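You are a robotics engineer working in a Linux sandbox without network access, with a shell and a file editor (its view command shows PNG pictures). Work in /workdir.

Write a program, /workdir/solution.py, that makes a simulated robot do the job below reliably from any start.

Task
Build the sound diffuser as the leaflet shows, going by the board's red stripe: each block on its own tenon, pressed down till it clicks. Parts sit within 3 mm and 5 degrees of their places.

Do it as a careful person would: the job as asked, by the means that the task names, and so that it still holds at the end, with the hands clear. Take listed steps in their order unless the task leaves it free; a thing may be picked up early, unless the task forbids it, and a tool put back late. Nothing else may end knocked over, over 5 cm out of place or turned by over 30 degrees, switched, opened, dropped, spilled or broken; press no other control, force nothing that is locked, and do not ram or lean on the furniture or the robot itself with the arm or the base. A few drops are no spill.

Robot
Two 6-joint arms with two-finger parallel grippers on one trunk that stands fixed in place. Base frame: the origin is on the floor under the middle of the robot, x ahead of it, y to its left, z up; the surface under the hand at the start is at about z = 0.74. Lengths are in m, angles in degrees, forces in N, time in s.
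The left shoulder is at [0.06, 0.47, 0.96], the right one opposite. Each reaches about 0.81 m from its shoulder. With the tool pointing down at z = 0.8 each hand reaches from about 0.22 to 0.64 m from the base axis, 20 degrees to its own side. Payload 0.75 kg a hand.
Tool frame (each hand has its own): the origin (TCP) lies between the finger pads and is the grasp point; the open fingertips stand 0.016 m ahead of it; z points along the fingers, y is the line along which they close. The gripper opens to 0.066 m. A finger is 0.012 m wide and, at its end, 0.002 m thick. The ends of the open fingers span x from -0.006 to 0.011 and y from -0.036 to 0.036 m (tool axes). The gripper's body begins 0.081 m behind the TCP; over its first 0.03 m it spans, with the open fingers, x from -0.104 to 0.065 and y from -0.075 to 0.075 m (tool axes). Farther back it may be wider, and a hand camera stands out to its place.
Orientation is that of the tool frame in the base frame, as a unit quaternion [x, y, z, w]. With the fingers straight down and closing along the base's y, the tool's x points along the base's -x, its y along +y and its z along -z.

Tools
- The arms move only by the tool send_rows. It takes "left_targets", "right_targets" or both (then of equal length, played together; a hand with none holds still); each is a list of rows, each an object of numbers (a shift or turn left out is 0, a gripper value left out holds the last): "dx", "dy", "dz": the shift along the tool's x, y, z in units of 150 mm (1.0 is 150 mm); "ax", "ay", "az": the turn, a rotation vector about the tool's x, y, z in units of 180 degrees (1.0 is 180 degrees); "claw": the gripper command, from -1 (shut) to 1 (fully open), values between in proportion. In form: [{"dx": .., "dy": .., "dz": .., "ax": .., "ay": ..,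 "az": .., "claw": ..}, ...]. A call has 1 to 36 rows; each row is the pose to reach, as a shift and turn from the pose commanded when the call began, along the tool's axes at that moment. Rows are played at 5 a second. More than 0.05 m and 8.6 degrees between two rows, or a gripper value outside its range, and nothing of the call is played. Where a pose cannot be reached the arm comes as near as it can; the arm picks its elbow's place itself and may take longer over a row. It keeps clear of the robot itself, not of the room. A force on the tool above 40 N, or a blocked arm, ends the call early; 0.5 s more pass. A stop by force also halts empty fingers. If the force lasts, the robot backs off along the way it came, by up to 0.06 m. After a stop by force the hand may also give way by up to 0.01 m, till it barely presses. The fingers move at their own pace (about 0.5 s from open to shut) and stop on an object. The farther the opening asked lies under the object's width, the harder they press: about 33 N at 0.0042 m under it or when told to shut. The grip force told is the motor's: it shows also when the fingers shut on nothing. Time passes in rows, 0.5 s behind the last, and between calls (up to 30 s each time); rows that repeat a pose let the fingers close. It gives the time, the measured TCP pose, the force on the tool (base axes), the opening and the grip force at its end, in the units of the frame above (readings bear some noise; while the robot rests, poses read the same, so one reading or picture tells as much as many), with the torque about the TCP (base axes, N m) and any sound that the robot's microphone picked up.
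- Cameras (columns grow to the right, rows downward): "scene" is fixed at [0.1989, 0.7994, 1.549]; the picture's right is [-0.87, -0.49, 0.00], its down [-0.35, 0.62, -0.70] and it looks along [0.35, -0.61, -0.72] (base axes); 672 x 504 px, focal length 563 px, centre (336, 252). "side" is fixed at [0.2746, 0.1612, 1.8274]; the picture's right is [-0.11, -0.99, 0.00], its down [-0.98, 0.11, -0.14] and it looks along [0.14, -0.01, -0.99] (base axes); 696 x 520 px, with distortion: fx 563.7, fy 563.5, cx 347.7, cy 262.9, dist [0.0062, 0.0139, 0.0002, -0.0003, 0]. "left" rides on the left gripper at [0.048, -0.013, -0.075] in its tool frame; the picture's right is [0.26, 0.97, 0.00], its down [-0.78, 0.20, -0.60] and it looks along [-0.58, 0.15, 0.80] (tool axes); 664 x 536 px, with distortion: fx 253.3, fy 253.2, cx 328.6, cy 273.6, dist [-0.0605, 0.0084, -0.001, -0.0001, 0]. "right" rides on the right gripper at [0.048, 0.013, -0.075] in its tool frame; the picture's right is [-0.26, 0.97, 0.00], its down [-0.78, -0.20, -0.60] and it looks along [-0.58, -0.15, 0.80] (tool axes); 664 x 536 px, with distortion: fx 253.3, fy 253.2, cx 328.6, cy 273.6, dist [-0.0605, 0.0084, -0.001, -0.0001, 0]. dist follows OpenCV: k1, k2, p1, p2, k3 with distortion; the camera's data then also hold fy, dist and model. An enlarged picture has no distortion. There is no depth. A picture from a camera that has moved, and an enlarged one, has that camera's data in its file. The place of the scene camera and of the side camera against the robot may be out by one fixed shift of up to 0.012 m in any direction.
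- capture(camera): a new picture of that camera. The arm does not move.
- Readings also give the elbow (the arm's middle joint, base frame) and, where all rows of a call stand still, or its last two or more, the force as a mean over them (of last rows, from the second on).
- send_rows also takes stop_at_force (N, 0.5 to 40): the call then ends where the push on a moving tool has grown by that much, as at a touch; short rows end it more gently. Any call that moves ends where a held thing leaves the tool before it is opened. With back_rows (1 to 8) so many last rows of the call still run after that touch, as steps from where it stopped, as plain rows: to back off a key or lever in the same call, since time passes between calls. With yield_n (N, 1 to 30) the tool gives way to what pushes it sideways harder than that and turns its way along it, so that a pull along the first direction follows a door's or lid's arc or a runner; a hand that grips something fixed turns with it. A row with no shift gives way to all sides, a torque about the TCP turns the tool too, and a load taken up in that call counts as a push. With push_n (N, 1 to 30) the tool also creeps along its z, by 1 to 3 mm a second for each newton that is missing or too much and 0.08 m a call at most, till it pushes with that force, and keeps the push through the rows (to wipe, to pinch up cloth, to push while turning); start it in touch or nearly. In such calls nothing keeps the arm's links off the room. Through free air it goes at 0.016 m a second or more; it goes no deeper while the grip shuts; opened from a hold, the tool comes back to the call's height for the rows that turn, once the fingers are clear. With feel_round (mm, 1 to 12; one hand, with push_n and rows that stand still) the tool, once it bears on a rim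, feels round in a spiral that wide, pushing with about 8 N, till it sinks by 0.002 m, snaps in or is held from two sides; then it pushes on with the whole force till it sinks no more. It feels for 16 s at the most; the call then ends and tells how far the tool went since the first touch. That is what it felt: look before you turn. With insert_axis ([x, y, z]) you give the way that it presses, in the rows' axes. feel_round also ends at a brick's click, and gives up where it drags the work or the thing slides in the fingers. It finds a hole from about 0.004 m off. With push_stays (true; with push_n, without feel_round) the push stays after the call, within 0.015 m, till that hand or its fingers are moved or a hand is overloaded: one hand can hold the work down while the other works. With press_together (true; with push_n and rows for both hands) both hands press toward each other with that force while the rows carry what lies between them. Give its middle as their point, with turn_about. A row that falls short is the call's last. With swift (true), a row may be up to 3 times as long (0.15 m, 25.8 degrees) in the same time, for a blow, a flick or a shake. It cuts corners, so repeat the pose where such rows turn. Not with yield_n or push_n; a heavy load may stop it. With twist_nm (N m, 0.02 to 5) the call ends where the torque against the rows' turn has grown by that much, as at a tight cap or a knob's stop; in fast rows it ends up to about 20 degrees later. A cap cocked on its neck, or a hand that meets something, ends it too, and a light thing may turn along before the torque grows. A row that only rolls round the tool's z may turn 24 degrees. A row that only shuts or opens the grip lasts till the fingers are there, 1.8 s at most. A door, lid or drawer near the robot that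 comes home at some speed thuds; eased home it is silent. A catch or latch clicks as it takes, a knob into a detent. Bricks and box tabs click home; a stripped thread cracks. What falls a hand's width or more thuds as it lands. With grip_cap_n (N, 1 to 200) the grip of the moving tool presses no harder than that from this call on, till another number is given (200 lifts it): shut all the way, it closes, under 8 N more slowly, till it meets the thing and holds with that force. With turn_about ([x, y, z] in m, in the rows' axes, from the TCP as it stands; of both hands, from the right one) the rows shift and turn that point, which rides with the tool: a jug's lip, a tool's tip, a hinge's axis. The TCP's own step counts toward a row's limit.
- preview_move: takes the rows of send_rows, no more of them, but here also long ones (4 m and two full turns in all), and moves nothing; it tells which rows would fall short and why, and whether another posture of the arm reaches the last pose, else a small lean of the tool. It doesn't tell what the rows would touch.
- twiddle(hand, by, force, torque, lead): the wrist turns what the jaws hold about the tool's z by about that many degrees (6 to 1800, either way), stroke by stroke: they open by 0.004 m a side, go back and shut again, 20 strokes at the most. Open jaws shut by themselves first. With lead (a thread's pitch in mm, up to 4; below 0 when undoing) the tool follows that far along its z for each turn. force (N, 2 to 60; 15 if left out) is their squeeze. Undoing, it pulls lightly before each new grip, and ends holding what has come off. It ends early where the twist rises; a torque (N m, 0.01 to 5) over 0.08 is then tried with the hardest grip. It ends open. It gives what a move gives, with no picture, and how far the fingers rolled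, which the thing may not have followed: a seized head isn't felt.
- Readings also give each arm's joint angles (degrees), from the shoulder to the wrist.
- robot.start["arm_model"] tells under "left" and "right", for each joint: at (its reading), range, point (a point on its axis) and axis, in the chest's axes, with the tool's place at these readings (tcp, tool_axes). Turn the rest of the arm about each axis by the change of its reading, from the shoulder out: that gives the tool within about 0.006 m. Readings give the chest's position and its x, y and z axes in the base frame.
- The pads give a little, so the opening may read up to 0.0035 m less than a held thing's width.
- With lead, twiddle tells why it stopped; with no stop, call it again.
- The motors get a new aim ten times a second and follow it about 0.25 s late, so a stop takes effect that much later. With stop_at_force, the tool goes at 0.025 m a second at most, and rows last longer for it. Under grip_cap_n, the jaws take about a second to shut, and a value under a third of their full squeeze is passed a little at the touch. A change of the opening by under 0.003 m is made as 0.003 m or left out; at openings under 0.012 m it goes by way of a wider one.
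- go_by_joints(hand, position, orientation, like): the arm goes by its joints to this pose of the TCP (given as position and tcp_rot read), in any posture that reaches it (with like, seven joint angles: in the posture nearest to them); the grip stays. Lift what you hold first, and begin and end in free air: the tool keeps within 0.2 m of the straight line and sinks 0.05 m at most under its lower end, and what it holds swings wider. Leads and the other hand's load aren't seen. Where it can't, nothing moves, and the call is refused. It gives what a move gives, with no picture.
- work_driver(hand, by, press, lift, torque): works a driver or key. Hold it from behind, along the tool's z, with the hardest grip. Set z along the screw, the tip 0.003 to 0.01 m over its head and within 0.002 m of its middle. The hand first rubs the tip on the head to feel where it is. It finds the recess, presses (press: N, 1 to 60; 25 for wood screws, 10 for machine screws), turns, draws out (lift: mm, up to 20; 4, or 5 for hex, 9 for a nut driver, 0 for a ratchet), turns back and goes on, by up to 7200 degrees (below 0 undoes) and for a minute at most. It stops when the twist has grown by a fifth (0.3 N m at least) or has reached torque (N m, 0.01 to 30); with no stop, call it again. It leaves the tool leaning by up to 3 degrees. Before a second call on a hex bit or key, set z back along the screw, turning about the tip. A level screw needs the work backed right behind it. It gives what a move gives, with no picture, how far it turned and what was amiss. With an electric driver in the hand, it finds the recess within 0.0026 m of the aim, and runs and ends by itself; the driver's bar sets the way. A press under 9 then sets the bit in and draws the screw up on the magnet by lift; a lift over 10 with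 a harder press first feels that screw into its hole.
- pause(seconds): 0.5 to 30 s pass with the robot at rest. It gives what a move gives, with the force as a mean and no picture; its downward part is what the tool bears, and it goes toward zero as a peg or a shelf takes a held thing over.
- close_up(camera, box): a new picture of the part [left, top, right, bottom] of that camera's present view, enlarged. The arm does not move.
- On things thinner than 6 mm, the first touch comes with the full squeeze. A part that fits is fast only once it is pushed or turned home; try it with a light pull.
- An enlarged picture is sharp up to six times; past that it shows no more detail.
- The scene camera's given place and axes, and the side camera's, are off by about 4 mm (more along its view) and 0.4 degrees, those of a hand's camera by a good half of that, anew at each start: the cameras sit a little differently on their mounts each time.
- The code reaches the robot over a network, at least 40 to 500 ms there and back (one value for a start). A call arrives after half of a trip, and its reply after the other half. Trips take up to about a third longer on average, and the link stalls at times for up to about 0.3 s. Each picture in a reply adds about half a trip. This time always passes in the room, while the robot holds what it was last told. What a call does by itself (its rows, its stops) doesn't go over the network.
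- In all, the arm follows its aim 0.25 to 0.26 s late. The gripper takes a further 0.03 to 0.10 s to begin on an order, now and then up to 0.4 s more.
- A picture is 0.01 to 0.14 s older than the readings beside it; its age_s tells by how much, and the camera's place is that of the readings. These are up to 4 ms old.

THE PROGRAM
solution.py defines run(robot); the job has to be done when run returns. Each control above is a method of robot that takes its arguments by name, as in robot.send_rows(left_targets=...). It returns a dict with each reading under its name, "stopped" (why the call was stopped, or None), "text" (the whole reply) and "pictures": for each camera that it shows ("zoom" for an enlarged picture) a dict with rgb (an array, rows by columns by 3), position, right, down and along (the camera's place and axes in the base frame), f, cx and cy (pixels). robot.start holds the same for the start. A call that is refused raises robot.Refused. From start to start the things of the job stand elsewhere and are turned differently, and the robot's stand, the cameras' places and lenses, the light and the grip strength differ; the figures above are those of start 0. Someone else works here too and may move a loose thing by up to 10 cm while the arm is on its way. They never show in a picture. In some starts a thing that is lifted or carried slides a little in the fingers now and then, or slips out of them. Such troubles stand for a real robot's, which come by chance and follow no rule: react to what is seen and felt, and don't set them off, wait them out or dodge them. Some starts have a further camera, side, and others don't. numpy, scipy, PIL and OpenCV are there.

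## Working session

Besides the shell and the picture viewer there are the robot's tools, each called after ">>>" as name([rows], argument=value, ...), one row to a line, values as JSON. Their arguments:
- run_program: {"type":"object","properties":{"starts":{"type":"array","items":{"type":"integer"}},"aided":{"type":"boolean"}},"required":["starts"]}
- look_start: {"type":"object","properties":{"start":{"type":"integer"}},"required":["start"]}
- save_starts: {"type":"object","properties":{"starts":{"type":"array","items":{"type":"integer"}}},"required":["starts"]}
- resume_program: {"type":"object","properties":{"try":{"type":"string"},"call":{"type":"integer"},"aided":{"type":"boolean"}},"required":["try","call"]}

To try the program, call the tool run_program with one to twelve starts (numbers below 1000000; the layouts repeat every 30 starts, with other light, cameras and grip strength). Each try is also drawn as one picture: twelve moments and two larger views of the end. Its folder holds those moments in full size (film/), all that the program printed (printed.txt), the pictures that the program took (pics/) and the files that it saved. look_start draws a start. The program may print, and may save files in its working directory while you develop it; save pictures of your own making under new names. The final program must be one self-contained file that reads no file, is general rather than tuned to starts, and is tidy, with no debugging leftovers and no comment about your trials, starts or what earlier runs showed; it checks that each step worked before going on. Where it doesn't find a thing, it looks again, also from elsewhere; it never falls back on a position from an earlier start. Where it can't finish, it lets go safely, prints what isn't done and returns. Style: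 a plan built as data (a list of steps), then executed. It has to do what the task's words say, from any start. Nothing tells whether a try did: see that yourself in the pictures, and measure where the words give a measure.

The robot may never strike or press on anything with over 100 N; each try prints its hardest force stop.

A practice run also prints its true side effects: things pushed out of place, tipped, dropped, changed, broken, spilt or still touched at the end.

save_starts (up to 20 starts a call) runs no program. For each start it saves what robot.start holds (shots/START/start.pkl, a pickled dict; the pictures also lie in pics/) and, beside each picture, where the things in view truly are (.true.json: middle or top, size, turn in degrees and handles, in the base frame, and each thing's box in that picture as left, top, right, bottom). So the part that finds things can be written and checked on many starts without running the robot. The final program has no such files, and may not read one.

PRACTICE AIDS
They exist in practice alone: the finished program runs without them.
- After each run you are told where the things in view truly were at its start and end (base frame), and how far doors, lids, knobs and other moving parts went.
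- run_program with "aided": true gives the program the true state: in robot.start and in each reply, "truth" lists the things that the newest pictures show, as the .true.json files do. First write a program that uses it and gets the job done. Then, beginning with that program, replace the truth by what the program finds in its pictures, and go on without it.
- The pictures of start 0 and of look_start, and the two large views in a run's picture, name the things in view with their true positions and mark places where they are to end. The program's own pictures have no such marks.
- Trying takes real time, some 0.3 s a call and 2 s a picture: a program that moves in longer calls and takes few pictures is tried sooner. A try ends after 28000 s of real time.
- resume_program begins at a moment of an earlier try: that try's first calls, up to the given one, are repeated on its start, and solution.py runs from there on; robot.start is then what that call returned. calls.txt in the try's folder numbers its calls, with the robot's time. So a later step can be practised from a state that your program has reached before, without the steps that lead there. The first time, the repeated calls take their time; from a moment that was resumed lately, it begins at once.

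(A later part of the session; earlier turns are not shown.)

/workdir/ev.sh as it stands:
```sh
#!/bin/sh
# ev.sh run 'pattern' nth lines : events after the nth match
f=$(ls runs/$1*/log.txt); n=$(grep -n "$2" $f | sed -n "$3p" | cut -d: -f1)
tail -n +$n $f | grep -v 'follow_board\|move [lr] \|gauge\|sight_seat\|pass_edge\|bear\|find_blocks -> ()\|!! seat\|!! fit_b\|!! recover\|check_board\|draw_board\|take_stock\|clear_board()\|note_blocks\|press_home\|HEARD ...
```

```bash
cd /workdir && ./ev.sh 038_start184 "DROPPED" 2 70 175 | grep -v "put_down\|^ *pick(\|fit_block((\|scrutinise(" | head -50; echo; grep -n "note_blocks -> " runs/038_start184/log.txt | awk -F'v' '{print $2}' | cut -d' ' -f1,2 | tr '\n' ';' | cut -c1-900
```

```text
   DROPPED cream [[413.6, 149.6, 823.1] y91.1 t179.9]
 recover() #118
     find_stray -> (<cream [0.428, 0.327, 0.769] tilt17 m0.59 e0.0>, -6.048e-07)
     find_stray -> (<cream [0.441, 0.34, 0.797] tilt62 m0.39 e0.0>, 0.006384)
     find_stray -> (<cream [0.627, -0.077, 0.811] tilt58 m0.32 e0.0>, -0.06576)
     find_stray -> (<cream [0.481, -0.047, 0.814] tilt25 m0.31 e0.0>, 0.008026)
      find_blocks -> (<cream [0.427, 0.337, 0.762] tilt90 m0.73 e0.0>) 
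  peer_at_ends(<cream [0.422, 0.391, 0.762] tilt90 m0.70 e0.0>) #179
   plan_move -> (<G left skew0 cost0.3>, [[320.0, 510.0, 757.5] y0.0 t90.0])
   plan_move -> (<G left skew0 cost8.7>, [[560.0, 230.0, 752.0] y45.0 t0.0]) 
  peer_at_ends(<cream [0.427, 0.337, 0.762] tilt90 m0.34 e0.0>) #236
   plan_move -> (<G right skew0 cost0.1>, [[300.0, -10.0, 752.0] y45.0 t0.0]) 
   plan_move -> (<G right skew0 cost1.9>, [[320.0, 10.0, 752.0] y45.0 t0.0]) 
 recover() #357
     find_stray -> (<cream [0.425, 0.326, 0.76] tilt109 m0.51 e0.0>, -0.0007163)
     find_stray -> (<cream [0.421, 0.327, 0.764] tilt94 m0.32 e0.0>, -0.002041)
     find_stray -> (<cream [0.371, 0.261, 0.777] tilt3 m0.91 e0.0>, -0.3517)
     find_stray -> (<cream [0.423, 0.326, 0.76] tilt102 m0.59 e0.0>, -0.0001706)
     find_stray -> (<cream [0.487, -0.043, 0.811] tilt99 m0.26 e0.0>, 0.03631)
      find_blocks -> (<cream [0.421, 0.329, 0.761] tilt90 m0.67 e0.0>) 
  peer_at_ends(<cream [0.421, 0.329, 0.762] tilt90 m0.38 e0.0>) #428
  make_room((<cream [0.421, 0.329, 0.762] tilt90 m0.27 e0.0>)) #430
   make_room -> True 
 recover() #445
     find_stray -> (<cream [0.421, 0.325, 0.763] tilt111 m0.64 e0.0>, 0.003968)
     find_stray -> (<cream [0.422, 0.331, 0.764] tilt86 m0.27 e0.0>, -0.0005286)
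      find_blocks -> (<cream [0.421, 0.329, 0.761] tilt90 m0.73 e0.0>) 
  peer_at_ends(<cream [0.421, 0.329, 0.762] tilt90 m0.36 e0.0>) #496
  make_room((<cream [0.421, 0.329, 0.762] tilt90 m0.25 e0.0>)) #498
   make_room -> False 
  dislodge((<cream [0.421, 0.329, 0.762] tilt90 m0.25 e0.0>)) #498
   dislodge -> False 
 recover() #498
     find_stray -> (<cream [0.421, 0.325, 0.773] tilt110 m0.83 e0.0>, 0.003116)

15 cream3;17 cream3;19 cream5;21 cream5;23 cream5;39 cream5;62 cream1;64 cream2;66 cream2;68 cream2;70 cream3;72 cream3;74 cream5;76 cream5;78 cream5;81 cream5;83 cream5;85 cream5;89 cream5;102 cream4;104 cream5;106 cream5;109 cream5;123 cream4;125 cream4;127 cream4;129 cream4;131 cream4;133 cream4;135 cream4;137 cream4;139 cream4;141 cream4;143 cream4;145 cream4;147 cream4;149 cream4;152 cream4;154 cream4;156 cream4;159 cream4;161 cream4;163 cream4;165 cream4;167 cream4;169 cream4;171 cream4;173 cream4;175 cream4;177 cream5;179 cream5;181 cream5;184 cream5;200 cream5;215 cream5;238 cream3;242 cream3;258 cream3;286 cream2;319 cream1;335 cream1;360 cream0;362 cream0;364 cream0;366 cream0;368 cream0;370 cream0;372 cream0;374 cream0;376 cream0;378 cream0;380 cream0;382 cream0;387 cream0;390 cream0;393 cream0;396 cream0;398 cream0;401 cream0;404 cream0;406 cream0;408 cream0;410 cream0;412 cr
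```

```bash
cd /workdir && ./ev.sh 038_start186 "DROPPED" 3 130 175 | grep -v "put_down\|fit_block((\|scrutinise(" | head -64
```

```text
   DROPPED cream [[379.7, 227.6, 821.4] y125.1 t175.4]
 recover() #205
     find_blocks -> (<cream [0.336, 0.398, 0.753] tilt0 m0.75 e0.0>) 
  pick(<cream [0.462, 0.023, 0.756] tilt0 m0.90 e1.5>, <G left skew0 cost1.7>) #214
     find_blocks -> (<teal [0.533, 0.028, 0.766] tilt1 m0.99 e0.0>, <cream [0.467, -0.043, 0.755] tilt1 m0.65 e0.0>) 
   plan_move -> (<G left skew-20 cost9.4>, [[340.0, 490.0, 757.5] y-165.0 t90.0])
  pick(<cream [0.336, 0.398, 0.752] tilt180 m0.87 e1.4>, <G left skew-20 cost9.4>) #241
   plan_move -> (<G left skew0 cost6.9>, [[340.0, 550.0, 752.0] y15.0 t0.0]) 
  pick(<cream [0.34, 0.49, 0.758] tilt90 m0.84 e2.6>, <G left skew0 cost6.9>) #257
  pick(<cream [0.34, 0.55, 0.752] tilt0 m0.82 e2.6>, <G left skew0 cost0.1>) #273
   plan_move -> (<G right skew0 cost1.1>, [[340.0, 30.0, 752.0] y60.0 t0.0]) 
  pick(<cream [0.467, -0.043, 0.756] tilt0 m0.65 e2.3>, <G right skew0 cost1.1>) #304
  pick(<cream [0.34, 0.03, 0.752] tilt0 m0.82 e2.4>, <G left skew0 cost0.1>) #320
 recover() #347
     find_stray -> (<cream [0.426, 0.445, 0.768] tilt89 m0.73 e0.0>, -0.0256)
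     find_stray -> (<cream [0.551, 0.045, 0.814] tilt126 m0.40 e0.0>, 0.07945)
     find_blocks -> (<cream [0.564, 0.028, 0.756] tilt0 m0.51 e0.0>) 
  make_room((<cream [0.564, 0.028, 0.756] tilt0 m0.51 e0.4>)) #394
   pick(<teal [0.531, 0.017, 0.768] tilt0 m0.90 e1.4>, <G left skew20 cost4.9>) #394
    !! pick the teal block is not where it was
   !! make_room the teal block is not where it was
 recover() #397
     find_blocks -> (<teal [0.535, 0.028, 0.767] tilt1 m0.94 e0.0>) 
     find_stray -> (<cream [0.688, -0.132, 0.748] tilt2 m0.35 e0.0>, 0.002594)
     find_stray -> (<cream [0.513, 0.398, 0.799] tilt92 m0.32 e0.0>, 0.03935)
     find_blocks -> (<cream [0.563, 0.028, 0.756] tilt0 m0.42 e0.0>) 
  make_room((<cream [0.563, 0.028, 0.756] tilt0 m0.42 e0.4>)) #430
   pick(<teal [0.531, 0.017, 0.768] tilt0 m0.92 e1.4>, <G left skew20 cost6.1>) #430
    !! pick the teal block is not where it was
   !! make_room the teal block is not where it was
 recover() #433
     find_blocks -> (<teal [0.538, 0.031, 0.768] tilt0 m0.52 e0.0>) 
     find_blocks -> (<cream [0.676, -0.128, 0.761] tilt90 m0.58 e0.0>) 
  peer_at_ends(<cream [0.676, -0.128, 0.762] tilt90 m0.58 e0.0>) #440
  make_room((<cream [0.676, -0.128, 0.762] tilt90 m0.29 e0.0>)) #444
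   pick(<black [0.605, -0.114, 0.792] tilt0 m0.99 e1.8>, <G right skew10 cost3.2>) #444
      find_blocks -> (<black [0.602, -0.045, 0.787] tilt0 m0.97 e0.0>) 
   make_room -> True 
 recover() #461
     find_stray -> (<cream [0.496, -0.11, 0.792] tilt113 m0.34 e0.0>, 0.1417)
     find_stray -> (<cream [0.579, 0.396, 0.773] tilt137 m0.29 e0.0>, 0.04262)
     find_blocks -> (<cream [0.563, 0.029, 0.756] tilt0 m0.41 e0.0>) 
  make_room((<cream [0.563, 0.029, 0.756] tilt0 m0.41 e0.0>)) #503
   pick(<teal [0.531, 0.018, 0.768] tilt0 m0.96 e1.4>, <G left skew0 cost6.4>) #503
      find_blocks -> (<teal [0.532, 0.028, 0.766] tilt0 m0.84 e0.0>) 
   make_room -> True 
 recover() #518
     find_stray -> (<cream [0.567, 0.035, 0.829] tilt80 m0.61 e0.0>, 0.05128)
  peer_at_ends(<cream [0.567, 0.035, 0.829] tilt80 m0.61 e0.0>) #533
     find_blocks -> (<black [0.602, -0.042, 0.789] tilt0 m0.62 e0.0>) 
  make_room((<cream [0.567, 0.035, 0.829] tilt80 m0.15 e0.0>)) #538
   pick(<orange [0.601, 0.028, 0.78] tilt0 m0.95 e1.6>, <G left skew-20 cost7.9>) #538
   make_room -> True 
 recover() #555
     find_stray -> (<cream [0.559, 0.409, 0.756] tilt29 m0.24 e0.0>, 0.00555)
     find_stray -> (<cream [0.519, 0.402, 0.792] tilt91 m0.30 e0.0>, 0.05481)
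     find_blocks -> (<cream [0.43, 0.446, 0.762] tilt90 m0.41 e0.0>) 
  peer_at_ends(<cream [0.425, 0.445, 0.768] tilt89 m0.65 e0.0>) #578
  make_room((<cream [0.429, 0.445, 0.768] tilt90 m0.71 e0.5>)) #580
   pick(<orange [0.529, 0.444, 0.78] tilt0 m0.97 e1.6>, <G left skew0 cost0.0>) #580
    DROPPED orange [[449.7, 437.8, 882.3] y173.9 t179.7]
   !! make_room INJECTED drop
 recover() #591
     find_blocks -> (<orange [0.521, 0.447, 0.782] tilt1 m0.74 e0.0>) 
```

```bash
cd /workdir; ls; wc -l src/*.py; cat build.sh; ls runs | tail -15
```

```text
__pycache__
build.sh
ck.py
dev.py
devview.py
edit.py
ev.sh
exp.py
lib.py
mont.py
offline.py
old
pics
replay.py
runs
seatlog.sh
seats.py
shots
solution.py
src
start0
t1.py
t10.py
t11.py
t12.py
t13.py
t14.py
t15.py
t16.py
t17.py
t18.py
t19.py
t2.py
t20.py
t21.py
t22.py
t23.py
t24.py
t25.py
t26.py
t27.py
t3.py
t4.py
t5.py
t6.py
t7.py
t8.py
t9.py
t_blocks.py
truth.py
view
   104 src/10_geometry.py
   228 src/20_arm.py
   180 src/30_things.py
   199 src/40_view.py
    81 src/50_board.py
    60 src/52_leaflet.py
   196 src/55_blocks.py
    83 src/60_ground.py
    84 src/62_strays.py
   263 src/65_planning.py
   177 src/70_bench.py
   499 src/80_job.py
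  2154 total
#!/bin/sh
# build.sh [extra files]: sources + dev + extras -> solution.py ; lib.py = sources only
cd /workdir; cat src/*.py > lib.py; cat lib.py "$@" > solution.py; python3 -m py_compile solution.py
036_start170
036_start172
037_start170
038_start180
038_start181
038_start183
038_start184
038_start185
038_start186
038_start187
038_start188
038_start189
038_start203
038_start204
038_start205
```

```bash
cd /workdir; cat src/62_strays.py; cat src/55_blocks.py
```

```text
# ---------------------------------------------------------------- finding a block that has fallen anyhow


def evidence(view, kind, boxes, ground):
    """For each pixel: how much better the kind suits it than the known things do, and how far away those are."""
    pixels = np.dstack(np.meshgrid(*(np.arange(0.0, size, 2) for size in view.clear.shape[::-1])))
    table = view.on_level(pixels, TABLE)

    def likeness(colour):
        return view.likeness("wood" if colour == "cream" else colour)[::2, ::2]

    height, share = looked_up(ground.heights, table), np.ones(table.shape[:2])
    expected = np.select([height < TABLE + MM, height < TRAY_RIM + MM], [likeness("grey"), likeness("wood")], likeness(kind))
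    expected = np.maximum(expected, likeness(kind) * ~looked_up(ground.inside, table))
    for box in (*boxes, *view.screens):
        met = entry(view.eye, table, box, MM * (box.colour == kind))
        expected, share = np.where(met < share, np.maximum(likeness(box.colour), likeness("shade")), expected), np.minimum(met, share)
    return np.float32(np.dstack([cv2.GaussianBlur(likeness(kind) - expected, (0, 0), 1), share * norm(table - view.eye)]))


def weigh(views, maps, points, normals=None):
    """The mean evidence at points on a block's faces, counting those that each picture would show."""
    total = 0
    for view, image in zip(views, maps):
        gain, depth = np.moveaxis(sample(image, view.pixels(points) / 2, 0), -1, 0)
        sight = view.eye - points
        distance = norm(sight)
        facing = 1 if normals is None else np.maximum((sight * normals).sum(-1), 0) / distance
        total = total + gain * facing * (distance < depth + 3 * MM)
    return total / len(views)


def find_stray(views, kind, centre, radius, boxes, ground):
    """The likeliest block of this kind, in any attitude, and its evidence, from pictures taken from several sides.

    Many guesses climb toward what the colours bear out. The best, and the best of those that lie flat on the
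    ground, the tenons or a fitted block, are then drawn onto the edges.
    """
    boxes = [box for box in boxes if norm(box.pose[:3, 3] - centre) < radius + 0.2]
    maps, block, random = [evidence(view, kind, boxes, ground) for view in views], Block(kind, np.eye(4)), np.random.default_rng(0)
    solid = Relief(np.full_like(ground.heights, TABLE - 4 * MM), [Box(box.pose, box.half - 3 * MM) for box in boxes])
    support = Relief(ground.heights, boxes)
    faces, half = list(itertools.product(range(3), (-1, 1))), block.box().half
    points = np.vstack([face_points(block, axis, sign, 2 * MM, 4) for axis, sign in faces])
    normals = np.repeat([np.eye(3)[axis] * sign * half.min() / half[axis] / 16 for axis, sign in faces], 16, 0)

    def worth(poses):
        placed = apply_each(poses, points)
        shown = weigh(views, maps, placed, normals @ poses[:, :3, :3].transpose(0, 2, 1)).sum(1)
        afloat = ramp(-support.rise(placed, 5 * MM).max(1), 12 * MM, 30 * MM)
        return shown - 4 * (solid.rise(placed, 0) > 2 * MM).mean(1) - afloat

    middles = np.array([*centre[:2], TABLE + 0.1]) + random.uniform(-1, 1, (60000, 3)) * (radius, radius, 0.09)
    middles = middles[solid.rise(middles, 0) < -8 * MM]
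    core = CORNERS * 8 * MM
    middles = middles[np.argsort(-weigh(views, maps, middles[:, None] + core).mean(1))[:1200]]
    poses = np.array([frame(R, p) for R, p in zip(Rotation.random(len(middles), random_state=0).as_matrix(), middles)])
    worths = worth(poses)
    for count, stride in ((1200, 10), (600, 8), (300, 6), (150, 4), (100, 3), (60, 2)):
        best = np.argsort(-worths)[:count]
        poses, worths = poses[best], worths[best]
        for _ in range(4 + 1200 // count):
            tried = poses.copy()
            tried[:, :3, 3] += random.normal(0, 0.6 * stride * MM, (len(poses), 3))
            tried[:, :3, :3] = Rotation.from_rotvec(random.normal(0, 2 * stride * DEG, (len(poses), 3))).as_matrix() @ poses[:, :3, :3]
            gained = worth(tried)
            poses[gained > worths], worths = tried[gained > worths], np.maximum(gained, worths)
    perches = [TRAY_FLOOR, *(BOARD_TOP + height for height in (TENON_HEIGHT, *HEIGHTS.values()))]
    flat = [b.pose for view in views for z in perches for _, b in block_candidates(view, centre, radius, z) if b.kind == kind]
    flat = np.array([*flat, poses[0]])
    found = []
    for ranked in (poses[np.argsort(-worths)], flat[np.argsort(-worth(flat))]):
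        tried = []
        for pose in ranked:
            corners = block.placed(pose).box().corners()
            if len(tried) < 10 and all(norm(corners[:, None] - other).min(1).mean() > 4 * MM for other in tried):
                tried.append(corners)
                for reach, doubt in ((6, 4), (3, 2), (2, 0.7)):
                    drawn = fit_to_all(views, BLOCK_EDGES[kind], pose, spread(doubt, doubt, 2 * doubt, 2 * doubt), boxes, reach)
                    pose = drawn.pose
                found.append((Block(kind, pose, merit=drawn.support), worth(pose[None])[0]))
    return max(found, key=lambda item: item[0].merit + item[1] / 2)


# ---------------------------------------------------------------- finding blocks

LYING = rot_y(np.pi / 2)


def face_points(block, axis, sign, inset=4 * MM, count=5):
    """A grid of points on one of the block's faces."""
    half = block.box().half
    spans = [[sign * h] if i == axis else np.linspace(inset - h, h - inset, count) for i, h in enumerate(half)]
    return apply(block.pose, list(itertools.product(*spans)))


def top_points(block):
    axis = np.argmax(abs(block.pose[2, :3]))
    return face_points(block, axis, np.sign(block.pose[2, axis]))


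def fit_block_edges(view, block, guess, doubt, others):
    others = [box for box in others if norm(box.pose[:3, 3] - block.at) < 0.2]
    reach = np.clip(2.5 * MM * view.f / norm(view.eye - block.at), 3, 7)
    return fit(view, BLOCK_EDGES[block.kind], guess, doubt, others, reach=reach, faint=0.1)


def slid(image, dx, dy):
    return cv2.warpAffine(image, np.array([[1.0, 0, -dx], [0, 1.0, -dy]]), image.shape[::-1])


def block_candidates(view, centre, radius, floor):
    """(score, block) for rectangles of the right colour and size at the heights of the blocks' upper faces."""
    step = 2.5 * MM
    size = int(2 * radius / step)
    levels = [(height, [(kind, SIDE, np.eye(3))]) for kind, height in HEIGHTS.items()]
    levels.append((SIDE, [(kind, height, LYING) for kind, height in HEIGHTS.items()]))
    found = []
    for rise, shapes in levels:
        best = {kind: np.zeros((2, size, size), np.float32) for kind, _, _ in shapes}
        for yaw in np.arange(0, 90, 6) * DEG:
            plane = frame(rot_z(yaw), (*centre[:2], floor + rise))
            tone = view.rectified(view.tone, plane, step, size)
            walls = []
            for dx, dy in ((1, 0), (0, 1)):
                change = cv2.blur(cv2.Sobel(tone, -1, dx, dy, ksize=1), (1 + 9 * dy, 1 + 9 * dx))
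                power = cv2.transform(change * change, EDGE_WEIGHTS[None] ** 2)
                walls.append(cv2.log(power / (power + 0.22**2) + 0.03))
            for kind, length, posture in shapes:
                colour = view.rectified(view.likeness(kind), plane, step, size)
                for quarter in range(1 + (length != SIDE)):
                    x, y = np.roll([length, SIDE], quarter) / step / 2
                    fill = cv2.blur(colour, (int(2 * x) - 2, int(2 * y) - 2))
                    if fill.max() < 0.5:
                        continue
                    sides = slid(walls[0], x, 0) + slid(walls[0], -x, 0) + slid(walls[1], 0, y) + slid(walls[1], 0, -y)
                    score = cv2.exp(sides / 4) * ramp(fill, 0.35, 0.85)
                    back = cv2.getRotationMatrix2D((size // 2, size // 2), -yaw / DEG, 1)
                    score = cv2.warpAffine(score, back, (size, size), flags=cv2.INTER_NEAREST)
                    better = score > best[kind][0]
                    best[kind][0][better], best[kind][1][better] = score[better], yaw + quarter * np.pi / 2
        for kind, _, posture in shapes:
            score, yaws = best[kind]
            for i, j in np.argwhere((score > 0.3) & (score == cv2.dilate(score, np.ones((7, 7))))):
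                xy = centre[:2] + (np.array([j, i]) - size // 2) * step
                if np.all((xy > WORKSPACE[0] - 10 * MM) & (xy < WORKSPACE[1])):
                    found.append((score[i, j], Block(kind, frame(rot_z(yaws[i, j]) @ posture, (*xy, floor + rise / 2)))))
    return sorted(found, key=lambda item: -item[0])


def top_rim(block):
    """Points on the upper face, less those where a socket may be."""
    return np.delete(top_points(block), [6, 7, 8, 11, 12, 13, 16, 17, 18], 0)


def colour_suits(view, block):
    """From 0 to 1: whether the upper face has the block's colour."""
    rim = top_rim(block)
    merit = ramp(sample(view.likeness(block.kind), view.pixels(rim)).mean(), 0.3, 0.75)
    if block.kind == "cream":
        inside, around = (sample(view.tone, view.pixels(rim + wider * (rim - rim.mean(0)))) for wider in (0, 0.8))
        lighter, warmer, _ = (inside - around).T
        merit *= ramp(np.median(lighter + abs(warmer)), 0.12, 0.28)
    return merit


def shading_suits(view, block, others):
    """From 0 to 1: whether the upper face is evenly lit and the other faces suit it."""
    rim = top_rim(block)
    light = sample(view.tone, view.pixels(rim))[:, 0]
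    plane = np.c_[rim[:, :2] - block.at[:2], np.ones(len(rim))]
    merit = ramp(np.std(light - 0.7 * plane @ np.linalg.lstsq(plane, light, rcond=None)[0]), 0.16, 0.06)
    flanks = []
    for axis, sign in itertools.product(range(3), (-1, 1)):
        face, normal = face_points(block, axis, sign), block.pose[:3, axis] * sign
        sight = view.eye - face.mean(0)
        if normal[2] < 0.7 and normal @ sight > 0.2 * norm(sight):
            flanks += list(face[view.sees(face) & ~hidden(view.eye, face, others, 2 * MM)])
    if len(flanks) > 8:
        pixels = view.pixels(np.array(flanks))
        colour = sample(view.likeness("wood" if block.kind == "cream" else block.kind), pixels).mean()
        shade = np.median(light) - np.median(sample(view.tone, pixels)[:, 0])
        merit *= ramp(colour, -0.2, 0.5) * ramp(shade, -0.25, 0.15)
    return merit


def settle_ends(view, block, others):
    """Looks for a socket in the end that faces the camera. Near views outvote far ones on which way z points."""
    sign = np.sign(block.pose[:3, 2] @ (view.eye - block.at))
    face = face_points(block, 2, sign)
    sight = view.eye - face.mean(0)
    facing = sign * block.pose[:3, 2] @ sight / norm(sight)
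    detail = facing * view.f / norm(sight) * MM  # pixels a millimetre
    if facing < 0.35 or detail < 0.4 or not view.sees(face).all() or hidden(view.eye, face, others).any():
        return
    found = fit_block_edges(view, block, block.pose, spread(4, 2, 1, 4), others)
    end = found.pose @ frame(p=(0, 0, sign * block.height / 2))
    square = np.array([(x, y, 0) for t in np.linspace(-0.6, 0.6, 5) for x, y in ((t, 1), (t, -1), (1, t), (-1, t))])
    outside, inside = (sample(view.tone, view.pixels(apply(end, square * half)))[:, 0] for half in (11 * MM, 6 * MM))
    step = np.percentile(outside - inside, 60)
    if found.support > 0.55 and not 0.075 < step < 0.17:
        votes = min(block.ends_known, 1.0) + detail * (sign if step < 0.17 else -sign)
        block.pose, block.ends_known = block.pose @ frame(rot_y(np.pi * (votes < 0))), abs(votes)


def overlap(one, other):
    """Whether two boxes take up much the same room."""
    inner = [np.vstack([apply(b.pose, CORNERS * (b.half - 6 * MM)), b.pose[:3, 3]]) for b in (one, other)]
    return any(np.all(abs(apply(inv(b.pose), p)) < b.half, axis=1).any() for b, p in zip((other, one), inner))


def clash(view, one, other):
    """Whether the two cannot both be what the picture shows."""
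    if norm(one.at - other.at) > 0.16:
        return False
    covered = max(hidden(view.eye, top_points(a), [b.box()]).mean() for a, b in ((one, other), (other, one)))
    return covered > 0.3 or overlap(one.box(), other.box())


def plain_to_see(view, block, others):
    top, sight = top_points(block), view.eye - block.at
    return view.sees(top).all() and sight[2] > 0.5 * norm(sight) and hidden(view.eye, top, others).mean() < 0.2


def nearest_turn(R, target):
    """R turned by quarters about its own axes to lie nearest the target."""
    relative = R.T @ target
    turns = Rotation.create_group("O").as_matrix()
    return R @ turns[np.argmax((turns * relative).sum((1, 2)))]


def at_rest(block, floor):
    """The block's pose, set flat on the floor if that is how it nearly lies."""
    R = block.pose[:3, :3]
    axis = np.argmax(abs(R[2]))
    up, rise = R[:, axis] * np.sign(R[2, axis]), block.box().half[axis]
    if up[2] < np.cos(6 * DEG) or abs(block.at[2] - rise - floor) > 8 * MM:
        return block.pose
    return frame(rot(np.cross(up, (0, 0, 1))) @ R, (*block.at[:2], floor + rise))


def refit(view, block, others, ground, trust=0.0, persist=True):
    """The block as the picture shows it near where it is thought to be; with trust its colour counts less."""
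    guess = at_rest(block, ground.floor_at(block.at))
    found = fit_block_edges(view, block, guess, spread(4, 3, 3, 5) if guess is block.pose else spread(4, 1.5, 0.4, 5), others)
    if persist and found.support < 0.65:  # it may lie a little aside, or have an edge propped on a rim
        needed = max(0.68, found.support + 0.12)
        for axis, sign in itertools.product(np.argsort(abs(guess[2, :3]))[:2], (-1, 1)):
            way = sign * guess[:3, axis]
            for twist in (np.r_[6 * MM * way, 0, 0, 0], np.r_[0, 0, 4 * MM, 15 * DEG * way]):
                other = fit_block_edges(view, block, nudged(guess, twist), spread(4, 3, 5, 5), others)
                found = other if other.support > max(needed, found.support) else found
    seen = block.placed(found.pose)
    seen.merit = ramp(found.support, 0.3, 0.8) * max(colour_suits(view, seen), trust)
    return seen


def find_blocks(view, centre, radius, known, ground, floor=TABLE + 2 * MM):
    """The loose blocks that show within the radius; known are the boxes of things already accounted for."""
    rivals = []
    for score, block in block_candidates(view, centre, radius, floor):
        free = not any(overlap(block.box(), box) for box in known if norm(box.pose[:3, 3] - block.at) < 0.2)
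        if free and plain_to_see(view, block, known) and colour_suits(view, block) * shading_suits(view, block, known) > 0.05:
            rivals.append((score, block))
    chosen = []
    for _ in range(2):  # the second time round, the blocks first chosen may hide parts of others
        ranked = []
        for score, rough in rivals[:40]:
            others = [*known, *(b.box() for b in chosen if not clash(view, b, rough))]
            block = refit(view, rough, others, ground, persist=False)
            block.merit *= np.sqrt(score) * shading_suits(view, block, others)
            ranked.append((block, score, rough))
        ranked.sort(key=lambda item: -item[0].merit)
        rivals, chosen = [(score, rough) for block, score, rough in ranked if block.merit > 0.08], []
        for block, _, _ in ranked:
            if block.merit > 0.4 and not any(clash(view, block, b) for b in chosen):
                chosen.append(block)
    return chosen
```

```bash
cd /workdir; cat src/80_job.py
```

```text
# ---------------------------------------------------------------- the steps of the job

CALIBRATION_VIEWS = [(0.28, 0, 10), (0.24, 75, 0), (0.24, -75, 0), (0.2, 0, 25), (0.3, 135, 0), (0.3, -135, 0), (0.36, 100, 0), (0.36, -100, 0)]
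FEELING_ROUND = np.array([(0, 0), (0, 0), (1.5, 0), (-1.5, 0), (0, 1.5), (0, -1.5), (3, 0), (-3, 0)]) * MM  # along the tool's x and y


class Job(Bench):
    def views_of_table(self, least_lean=0.0):
        """Yields pictures from the scene camera, then from the hands at one lookout after another."""
        yield View(self.robot.capture(camera="scene")["pictures"]["scene"])
        for point in sorted(LOOKOUTS, key=lambda point: norm(point - (0.6, 0.2, TABLE))):
            view = self.look_at(self.arms["left" if point[1] > 0 else "right"], point, 0.33, 0, least_lean)
            if view:
                yield view

    def study_leaflet(self):
        for view in self.views_of_table(15 * DEG):
            self.pattern = read_leaflet(view)
            if self.pattern:
                return
        raise Trouble("the leaflet's view from above cannot be read")

    def find_board(self):
        """Finds the board whose tenons and stripe lie as the leaflet shows."""
        board = self.board or Board(None, self.pattern)
        for view in self.views_of_table():
            pose, score = search_board(view, board)
            if score > 0.42:
                board.pose, self.board = pose, board
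                return
        raise Trouble("the board is nowhere to be seen")

    def calibrate_arms(self, *sides):
        """Learns where the arms truly are from their views of the board, and starts the map of the table anew."""
        sights, misfit = [], np.inf
        self.ground, self.blocks = Ground(), []
        for arm in (self.arms[side] for side in sides):
            own = 0
            for distance, turn, lean in CALIBRATION_VIEWS:
                view = self.look_at(arm, self.board.pose[:3, 3], distance, turn * DEG, lean * DEG) if own < 4 else None
                if view and view.eye[2] - BOARD_TOP > 0.65 * norm(view.eye - self.board.pose[:3, 3]):
                    found = fit_board(view, self.board, search_board(view, self.board)[0], spread(10, 10, 4, 4), reach=5)
                    if found.support > 0.5:
                        own += 1
                        sights.append((arm, arm.q, view.pose, found))
                        self.board.pose, misfit = calibrate(sights, level(found.pose, BOARD_TOP))
            if own < 2 or misfit > 2.5:
                raise Trouble(f"the {arm.side} camera's views of the board do not agree")
        self.calibrated = [self.arms[side] for side in sides]

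    def survey_round_board(self):
        x, y, _ = self.board.pose[:3, 3]
        for aside, ahead in ((0.13, x), (0.13, 0.31), (-0.13, 0.31), (-0.13, x - 0.05)):
            self.survey(np.array([ahead, y + aside, TABLE + 30 * MM]))

    def survey_table(self):
        for point in LOOKOUTS:
            self.survey(point)
        for point in LOOKOUTS:
            if self.missing():
                self.survey_askance(point)
        if self.missing():
            self.take_stock(self.board.pose[:3, 3])

    def check_board(self):
        """Looks at the whole board, wherever it has got to."""
        arm = self.arms["left"]
        for turn in (0, 75 * DEG, -75 * DEG):
            view = self.look_at(arm, apply(self.board.pose, (0, 0, 0.03)), 0.3, turn)
            if view and self.follow_board(view, wide=True):
                return self.note_blocks(view, self.board.pose[:3, 3], 0.24)
            self.find_board()
        raise Trouble("the board cannot be made out")

    def draw_board(self):
        """Slides the board, by a tenon or a fitted block, into the left arm's easy reach."""
        arm, board = self.arms["left"], self.board
        for _ in range(3):
            self.check_board()
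            shift = plan_drag(board, self.arms, self.relief(board))
            if shift is None:
                return
            cell, hold, opening = self.plan_pull(arm, shift)
            self.travel(arm, self.above(arm, board.pose @ hold, 50 * MM))
            arm.grip(opening)
            for height in (25 * MM, 18 * MM):
                found = self.follow_board(self.look(arm))
                if not found:
                    raise Trouble("the board is not where it was")
                arm.move(self.above(arm, found.pose @ hold, height, 5 * MM))
            arm.move(found.pose @ hold, stride=10 * MM, free=False)
            arm.grip(0)
            if abs(arm.width - 2 * board.part(cell).half[0]) > 4 * MM:
                raise Trouble("the fingers missed the board")
            gripped = inv(arm.pose) @ board.pose
            try:
                arm.move(frame(p=shift) @ found.pose @ hold, stride=12 * MM, free=False)
            finally:
                board.pose = level(arm.pose @ gripped, BOARD_TOP)
            arm.move(arm.pose, free=False)
            arm.grip(opening)
            arm.move(self.above(arm, arm.pose, 40 * MM))
        self.check_board()

    def plan_pull(self, arm, shift):
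        """(cell, tool pose in the board's axes, opening) for pulling the board along the shift."""
        board, options = self.board, []
        for cell in board.pattern:
            part, relief = board.part(cell), self.relief(cell)
            anchor = board.spot(cell, 2 * part.half[2] - (7 if cell in board.filled else -0.5) * MM)
            ahead, aside = board.pose[:3, :3] @ anchor @ np.array([shift, np.cross(shift, (0, 0, 1))]).T / norm(shift)
            for quarter, lean in itertools.product(QUARTERS, np.arange(0, 31, 10) * DEG):
                R = quarter[:3, :3] @ rot_y(np.pi - lean)
                M = board.pose @ frame(R, anchor - R @ PAD)
                effort = working_effort(arm, M) + working_effort(arm, frame(p=shift) @ M)
                if effort < np.inf:
                    opening, cost = elbow_room(relief, M, 2 * part.half[0])
                    options.append((effort + cost + 40 * abs(aside) - 20 * ahead, cell, inv(board.pose) @ M, opening))
        if not options or min(option[0] for option in options) == np.inf:
            raise Trouble("there is nothing on the board that the hand can pull it by")
        return min(options, key=lambda option: option[0])[1:]

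    def facing(self, arm, goal, least, margin=10 * MM):
        """The pose over the goal from which the fingers pass down a block's flanks, however these slant."""
        M, across = self.above(arm, goal, least, margin), goal[:3, 1]
        return frame(p=across * (across @ (goal - M)[:3, 3])) @ M

    def pick(self, block, grasp):
        """Takes the block up. Returns False, with nothing touched, if the grasp no longer suits how things lie."""
        arm, planned = grasp.arm, block.pose
        arm.tried.append(grasp.tool_at(planned))
        self.travel(arm, self.above(arm, grasp.tool_at(planned) @ frame(p=(0, 0, -45 * MM)), 25 * MM))
        arm.grip(FULL_OPENING)
        view = self.look(arm)
        self.note_blocks(view, block.at, 0.15)
        for height in (28 * MM, None):
            seen = refit(view, block, self.boxes(block), self.ground, trust=0.5)
            if block not in self.blocks or seen.merit < 0.3:
                self.blocks = [other for other in self.blocks if other is not block]
                raise Trouble(f"the {block.kind} block is not where it was")
            block.pose = at_rest(seen, self.ground.floor_at(seen.at))
            opening, _ = elbow_room(self.relief(block), grasp.tool_at(block.pose), grasp.width)
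            if not opening or norm(gap(block.pose, planned) / spread(12, 12, 10, 10)) > 1:
                return False
            goal = grasp.tool_at(seen.pose)
            if height:
                arm.move(self.facing(arm, goal, height), stride=25 * MM)
                view = self.look(arm)
        arm.grip(opening)
        if norm(gap(self.facing(arm, goal, 20 * MM, 0), arm.pose)[:2]) > (opening - grasp.width) / 4:
            arm.move(self.facing(arm, goal, 20 * MM, 0))
        arm.move(goal, stride=(12 if abs(goal[2, 1]) < 0.1 else 6) * MM, free=False)
        if arm.pose[2, 3] - goal[2, 3] > 2.5 * MM:
            arm.move(goal, free=False)
        if arm.pose[2, 3] - goal[2, 3] > 6 * MM:
            raise Trouble(f"the fingers did not get down round the {block.kind} block")
        middle = apply(inv(arm.pose), seen.at) * (1, 0, 1)
        arm.grip(0)
        if abs(arm.width - SIDE) > 3.5 * MM:
            arm.grip(opening)
            raise Trouble(f"the fingers did not close on the {block.kind} block's flanks")
        self.blocks.remove(block)
        arm.held = Block(block.kind, frame(grasp.hold[:3, :3], middle), block.ends_known, merit=0.0)
        arm.move(self.above(arm, arm.pose, 40 * MM, 5 * MM), stride=15 * MM, free=False)
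        return True

    def gauge(self, arm, view):
        """Measures how the block sits in the fingers, and returns its box in the base frame.

        The pose that was measured before is kept unless another one suits the picture clearly better.
        """
        if arm.width < SIDE - 6 * MM:
            raise Trouble(f"the {arm.held.kind} block has slipped out of the fingers")
        held, edges, view = arm.held, BLOCK_EDGES[arm.held.kind], view.between_fingers(arm.mount)
        others = [Box(inv(arm.pose) @ box.pose, box.half) for box in self.boxes() if norm(box.pose[:3, 3] - arm.pose[:3, 3]) < 0.15]
        as_before = fit(view, edges, held.pose, spread(0.3, 0.3, 0.2, 0.2), others, reach=2, faint=0.1).support if held.merit else 0
        doubt = np.array([3 * MM, 1 * MM, 3 * MM, 0.7 * DEG, 2 * DEG, 0.7 * DEG])
        best = None
        for x, z, turn in itertools.product((0, -4 * MM, 4 * MM), (0, 4 * MM, 8 * MM), (0, -7 * DEG, 7 * DEG)):
            found = fit(view, edges, nudged(held.pose, np.array([x, 0, z, 0, turn, 0])), doubt, others, reach=6, faint=0.1)
            if best is None or found.support > best.support + 0.03:
                best = found
            if max(best.support, as_before) > min(0.8, (held.merit or 1) - 0.1):
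                break
        if max(best.support, as_before) < 0.35:
            raise Trouble(f"the {held.kind} block cannot be made out in the fingers")
        if best.support > as_before + 0.1:
            held.pose, held.merit = best.pose, best.support
        return held.placed(arm.pose @ held.pose).box()

    def let_go(self, arm, opening, pose):
        arm.grip(opening)
        block, arm.held = arm.held.placed(pose), None
        return block

    def put_down(self, arm, pose):
        self.travel(arm, raised(pose @ inv(arm.held.pose), 25 * MM))
        self.gauge(arm, self.look(arm))
        goal = pose @ inv(arm.held.pose)
        opening, _ = elbow_room(self.relief(), goal, SIDE)
        if not opening or arm.links.effort(goal) == np.inf:
            raise Trouble(f"the {arm.held.kind} block has shifted in the fingers")
        arm.move(raised(goal, 10 * MM))
        arm.move(raised(goal, -4 * MM), stride=5 * MM, free=False)
        if arm.pose[2, 3] - goal[2, 3] > 7 * MM:
            raise Trouble(f"the {arm.held.kind} block came down on something")
        self.blocks.append(self.let_go(arm, opening, pose))
        arm.move(self.above(arm, goal, 30 * MM), stride=15 * MM, free=False)

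    def peer_at_ends(self, block):
        """Looks at a lying block from the side, for the end that has the socket."""
        for sign, turn in itertools.product((1, -1), (0, 90 * DEG, -90 * DEG)):
            for arm in self.nearest_arms(block.at):
                axis = block.pose[:3, 2] * (1, 1, 0)
                point = block.at + 0.11 * sign * axis * np.sign(axis @ (arm.links.shoulder - block.at))
                M = arm.outlook(point, 0.19, wrap(bearing(axis) + np.pi / 2 - arm.heading(point), np.pi) + turn)
                if M is not None and lean_of(M) < 30 * DEG and block in self.blocks and not block.ends_known:
                    self.travel(arm, self.above(arm, M, 0))
                    self.note_blocks(self.look(arm), block.at, 0.1)

    def best_grasp(self, blocks, cell):
        """(cost, block, grasp) for taking one of the blocks straight to the cell."""
        arm, options = self.arms["left"], [(np.inf, None, None)]
        for block in (block for block in blocks if block.upright):
            relief = self.relief(block, cell)
            for grasp in grasps_on(block, arm, relief, FITTING_LEAN)[:8]:
                cost = grasp.cost + plan_fitting(arm, grasp.hold, self.board, cell, relief)[0] + 2 * (block.at[0] - 0.6)
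                options.append((cost, block, grasp))
        return min(options, key=lambda option: option[0])

    def fetch(self, cell):
        """Ends with a block for the cell held upright in the left hand."""
        kind = self.board.pattern[cell]
        for patience in range(5, 21, 2):
            blocks = [block for block in self.blocks if block.kind == kind]
            if not blocks:
                raise Trouble(f"no {kind} block is in sight")
            cost, block, grasp = self.best_grasp(blocks, cell)
            if cost > patience and self.bring_nearer(blocks):
                continue
            if cost < np.inf:
                if self.pick(block, grasp):
                    return
            elif not (self.make_room(blocks) or self.dislodge(blocks)):
                break
        raise Trouble(f"no {kind} block can be brought within reach")

    def bring_nearer(self, blocks):
        """Ferries, turns or stands up one of the blocks, if there is a way to."""
        for block in sorted(blocks, key=lambda block: block.at[0]):
            if not block.ends_known and abs(block.pose[2, 2]) < 0.7:
                self.peer_at_ends(block)
            move = plan_move(block, self.arms, self.relief(block)) if block in self.blocks else None
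            if move:
                self.carry(block, *move)
                return True
        return False

    def carry(self, block, grasp, pose):
        if self.pick(block, grasp):
            self.put_down(grasp.arm, pose)

    def make_room(self, blocks):
        """Takes away a block that stands close to one of these."""
        others = [other for other in self.blocks if other not in blocks]
        pairs = sorted(itertools.product(others, blocks), key=lambda pair: norm(pair[0].at - pair[1].at))
        return any(self.bring_nearer([other]) for other, block in pairs if norm(other.at - block.at) < 0.12)

    def dislodge(self, blocks):
        """Carries one of the blocks into the open as it lies, or else pushes it there."""
        for block in (block for block in blocks if block in self.blocks):
            move = plan_clearing(block, self.arms, self.relief(block))
            if move and norm(move[1][:3, 3] - block.at) > 30 * MM:
                self.carry(block, *move)
                return True
            shove = plan_shove(block, self.arms, self.relief(block), self.relief())
            if shove:
                arm, start, shift = shove
                arm.tried.append(start)
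                self.travel(arm, self.above(arm, start, 25 * MM))
                arm.grip(0)
                self.blocks.remove(block)
                arm.move(start, shift @ start, stride=7 * MM, free=False)
                arm.move(self.above(arm, arm.pose, 50 * MM), stride=15 * MM, free=False)
                self.check_board()
                self.take_stock(apply(shift, block.at))
                return True
        return False

    def clear_board(self):
        """Takes away the loose blocks that have fallen on the board."""
        for _ in range(5):
            strays = [block for block in self.blocks if self.board.bears(block)]
            if not strays:
                return
            if not (self.bring_nearer(strays) or self.dislodge(strays)):
                break
        raise Trouble("a block that has fallen on the board cannot be taken off")

    def sight_seat(self, arm, cell, quarter):
        """From one picture: the tool's pose with the block seated, and the nudge that its foot needs to get there."""
        view = self.look(arm)
        found = self.follow_board(view, [self.gauge(arm, view)])
        if not found:
            raise Trouble("the board is not where it was")
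        seat = found.pose @ inv(self.board.pose) @ self.board.seat(cell).pose @ quarter
        foot = frame(p=(0, 0, -arm.held.height / 2))
        return seat @ inv(arm.held.pose), gap(seat @ foot, arm.pose @ arm.held.pose @ foot)

    def line_up(self, arm, cell, quarter, height, free):
        """Brings the block's foot to about this height over its seat; returns the tool's pose at the seat."""
        trim = np.zeros(3)
        for attempt in range(6):
            goal, miss = self.sight_seat(arm, cell, quarter)
            if norm(miss[:2]) < 3 * MM and norm(miss[3:]) < 2 * DEG and -miss[2] < height + 11 * MM:
                return goal
            trim[:2] += 0.5 * np.clip(miss[:2], -4 * MM, 4 * MM) * (attempt > 1)
            arm.move(raised(frame(p=trim) @ goal, height), stride=10 * MM, free=free)
        raise Trouble("the block cannot be lined up with its tenon")

    def sinks(self, arm, goal, edge):
        """Lowers the block's foot past the edge, helping it down a chamfer, and tells whether it went by."""
        arm.move(raised(goal, edge - 5 * MM), stride=3 * MM, free=False)
        heights = [np.inf, np.inf, arm.pose[2, 3] - goal[2, 3]]
        while edge - 3.5 * MM < heights[-1] < heights[-3] - 0.4 * MM:
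            arm.bear_down(9)
            heights.append(arm.pose[2, 3] - goal[2, 3])
        return heights[-1] < edge - 3.5 * MM

    def pass_edge(self, arm, cell, quarter, edge, free):
        """Takes the block down past an edge of this height, feeling round for the way if it lands on it."""
        trim = np.zeros(3)
        for x, y in FEELING_ROUND:
            goal = self.line_up(arm, cell, quarter, edge + 10 * MM, free)
            target = nudged(goal, np.r_[goal[:2, :2] @ (x, y), np.zeros(4)])
            arm.move(raised(frame(p=trim) @ target, edge + 4 * MM), stride=4 * MM, free=free)
            trim[:2] += 0.4 * gap(target, arm.pose)[:2]
            if self.sinks(arm, frame(p=trim) @ target, edge):
                return goal
            arm.move(raised(goal, arm.pose[2, 3] - goal[2, 3] + 8.5 * MM), stride=10 * MM, free=False)
        raise Trouble("the block does not go down into its place")

    def seat_block(self, cell):
        """Lowers the held block between its neighbours onto the cell's tenon and lets go."""
        arm, edges = self.arms["left"], edges_round(self.board, cell)
        _, quarter, opening = plan_fitting(arm, arm.held.pose, self.board, cell, self.relief(cell))
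        if quarter is None:
            raise Trouble("the cell is out of reach with this grasp")
        arm.tried.append(self.board.seat(cell).pose @ quarter @ inv(arm.held.pose))
        self.travel(arm, raised(arm.tried[-1], edges[0] + 22 * MM))
        arm.clicked = False
        for edge in edges:
            goal = self.pass_edge(arm, cell, quarter, edge, edge == edges[0])
        arm.move(goal, stride=3 * MM, free=False)
        _, miss = self.sight_seat(arm, cell, quarter)
        if not arm.clicked and (-miss[2] > 5.5 * MM or norm(miss[:2]) > 4 * MM):
            raise Trouble("the block has not gone onto its tenon")
        self.let_go(arm, min(opening, SIDE + 16 * MM), goal @ arm.held.pose)
        self.board.filled.add(cell)
        arm.move(raised(goal, 30 * MM), stride=12 * MM, free=False)

    def press_home(self, cell):
        """Presses the seated block straight down with the shut fingertips till it clicks."""
        arm, block = self.arms["left"], self.board.seat(cell)
        top = apply(block.pose, (0, 0, block.height / 2 + MM))
        touch = tool_down(top, bearing(-arm.pose[:3, 0])) @ frame(p=-TIP)
        if arm.links.effort(raised(touch, 20 * MM)) == np.inf:
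            raise Trouble("the cell is too far off to be pressed")
        if norm(gap(touch, arm.pose)[:2]) > 20 * MM:
            self.travel(arm, raised(touch, 25 * MM))
        arm.move(raised(touch, 12 * MM))
        arm.grip(0)
        if arm.width > 5 * MM:
            raise Trouble("the fingers closed on the block instead of over it")
        arm.move(raised(touch, -3 * MM), stride=6 * MM, free=False)
        for force in range(8, 25, 4):
            arm.bear_down(force)
            if arm.clicked or arm.force[2] > 31:
                break
        arm.move(raised(touch, 30 * MM), stride=20 * MM, free=False)
        arm.grip(FULL_OPENING)
        if not arm.clicked:
            raise Trouble("the block did not click")

    def fit_block(self, cell):
        if cell not in self.board.filled:
            self.fetch(cell)
            self.seat_block(cell)
        self.press_home(cell)
        for arm in self.arms.values():
            arm.tried.clear()

    def inspect(self):
        """Checks that each cell shows the top of a block of its colour, at that block's height."""
        unchecked = set(self.board.pattern)
        for turn in (0, 90 * DEG, -90 * DEG):
            view = self.look_at(self.arms["left"], apply(self.board.pose, (0, 0, 0.04)), 0.28, turn)
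            if view and self.follow_board(view, wide=True):
                for cell in list(unchecked):
                    top = top_points(self.board.seat(cell))
                    top = top[view.sees(top) & ~hidden(view.eye, top, self.boxes(cell), -0.5 * MM)]
                    if len(top) > 4 and sample(view.likeness(self.board.pattern[cell]), view.pixels(top)).mean() > 0.35:
                        unchecked.remove(cell)
            if not unchecked:
                return
        raise Trouble(f"the cells {sorted(unchecked)} do not look as the leaflet shows")

    def free_hands(self):
        """Lifts the hands off whatever they touch and puts down what they hold."""
        for arm in (arm for arm in self.arms.values() if arm not in self.parked):
            if arm.held and arm.width < SIDE - 6 * MM:
                arm.held = None
            if not arm.held and arm.opening < arm.width - 5 * MM:
                arm.grip(min(arm.width + 12 * MM, FULL_OPENING))
            arm.move(self.above(arm, arm.pose, 30 * MM), stride=15 * MM, free=False)
            if arm.held:
                self.put_back(arm)

    def put_back(self, arm):
        """Puts the held block where it can be taken again; by feel, if it cannot be put down by sight."""
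        try:
            self.gauge(arm, self.look(arm))
            move = plan_move(arm.held.placed(arm.pose @ arm.held.pose), self.arms, self.relief(), Grasp(arm, arm.held.pose))
            if move:
                return self.put_down(arm, move[1])
        except Trouble as trouble:
            if not arm.held or arm.width < SIDE - 6 * MM:
                raise
            print(f"put the block back: {trouble}")
        clear = goal = plan_lowering(arm, self.relief())
        self.travel(arm, clear)
        while arm.pose[2, 3] - goal[2, 3] < 5 * MM and goal[2, 3] > TABLE + 20 * MM:
            goal = raised(goal, -4 * MM)
            arm.move(goal, free=False)
        arm.grip(FULL_OPENING)
        arm.held = None
        arm.move(clear, stride=15 * MM, free=False)

    def recover(self):
        """Frees the hands after a trouble and looks at what has changed."""
        places = [arm.pose[:3, 3] for arm in self.arms.values() if arm not in self.parked]
        self.free_hands()
        if self.calibrated:
            self.check_board()
            if len(self.calibrated) == len(self.arms) and places:
                self.take_stock(places[0])
                self.clear_board()
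            if self.board.filled != set(self.board.pattern):
                self.draw_board()

    def rest(self):
        for arm in self.arms.values():
            self.park(arm)


# ---------------------------------------------------------------- the plan

PREPARATION = [
    ("read the leaflet", Job.study_leaflet),
    ("find the board", Job.find_board),
    ("calibrate the left arm", Job.calibrate_arms, "left"),
    ("look round the board", Job.survey_round_board),
    ("draw the board into reach", Job.draw_board),
    ("calibrate both arms", Job.calibrate_arms, "left", "right"),
    ("find the blocks", Job.survey_table),
]
CLOSING = [("put down what is held", Job.free_hands), ("take the hands clear", Job.rest)]


def assembly(pattern):
    """One step for each block, lowest kind first, as the leaflet orders them."""
    cells = [cell for kind in HEIGHTS for cell in CELLS if pattern.get(cell) == kind]
    steps = [(f"fit the {pattern[c]} block in row {c[0] + 1}, column {c[1] + 1}", Job.fit_block, c) for c in cells]
    return steps + [("check the finished diffuser", Job.inspect)]


def execute(job, plan, attempts=8):
    """Carries out the steps in order and returns those that are not done."""
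    for index, (name, step, *arguments) in enumerate(plan):
        for attempt in range(attempts):
            try:
                if attempt:
                    job.recover()
                step(job, *arguments)
                break
            except (Trouble, job.robot.Refused) as trouble:
                print(f"{name}: {trouble}")
        else:
            return plan[index:]
    return []


def run(robot):
    job = Job(robot)
    undone = execute(job, PREPARATION) or execute(job, assembly(job.pattern))
    undone += execute(job, CLOSING)
    print("Not done: " + "; ".join(step[0] for step in undone) if undone else "All blocks are fitted and have clicked.")
```

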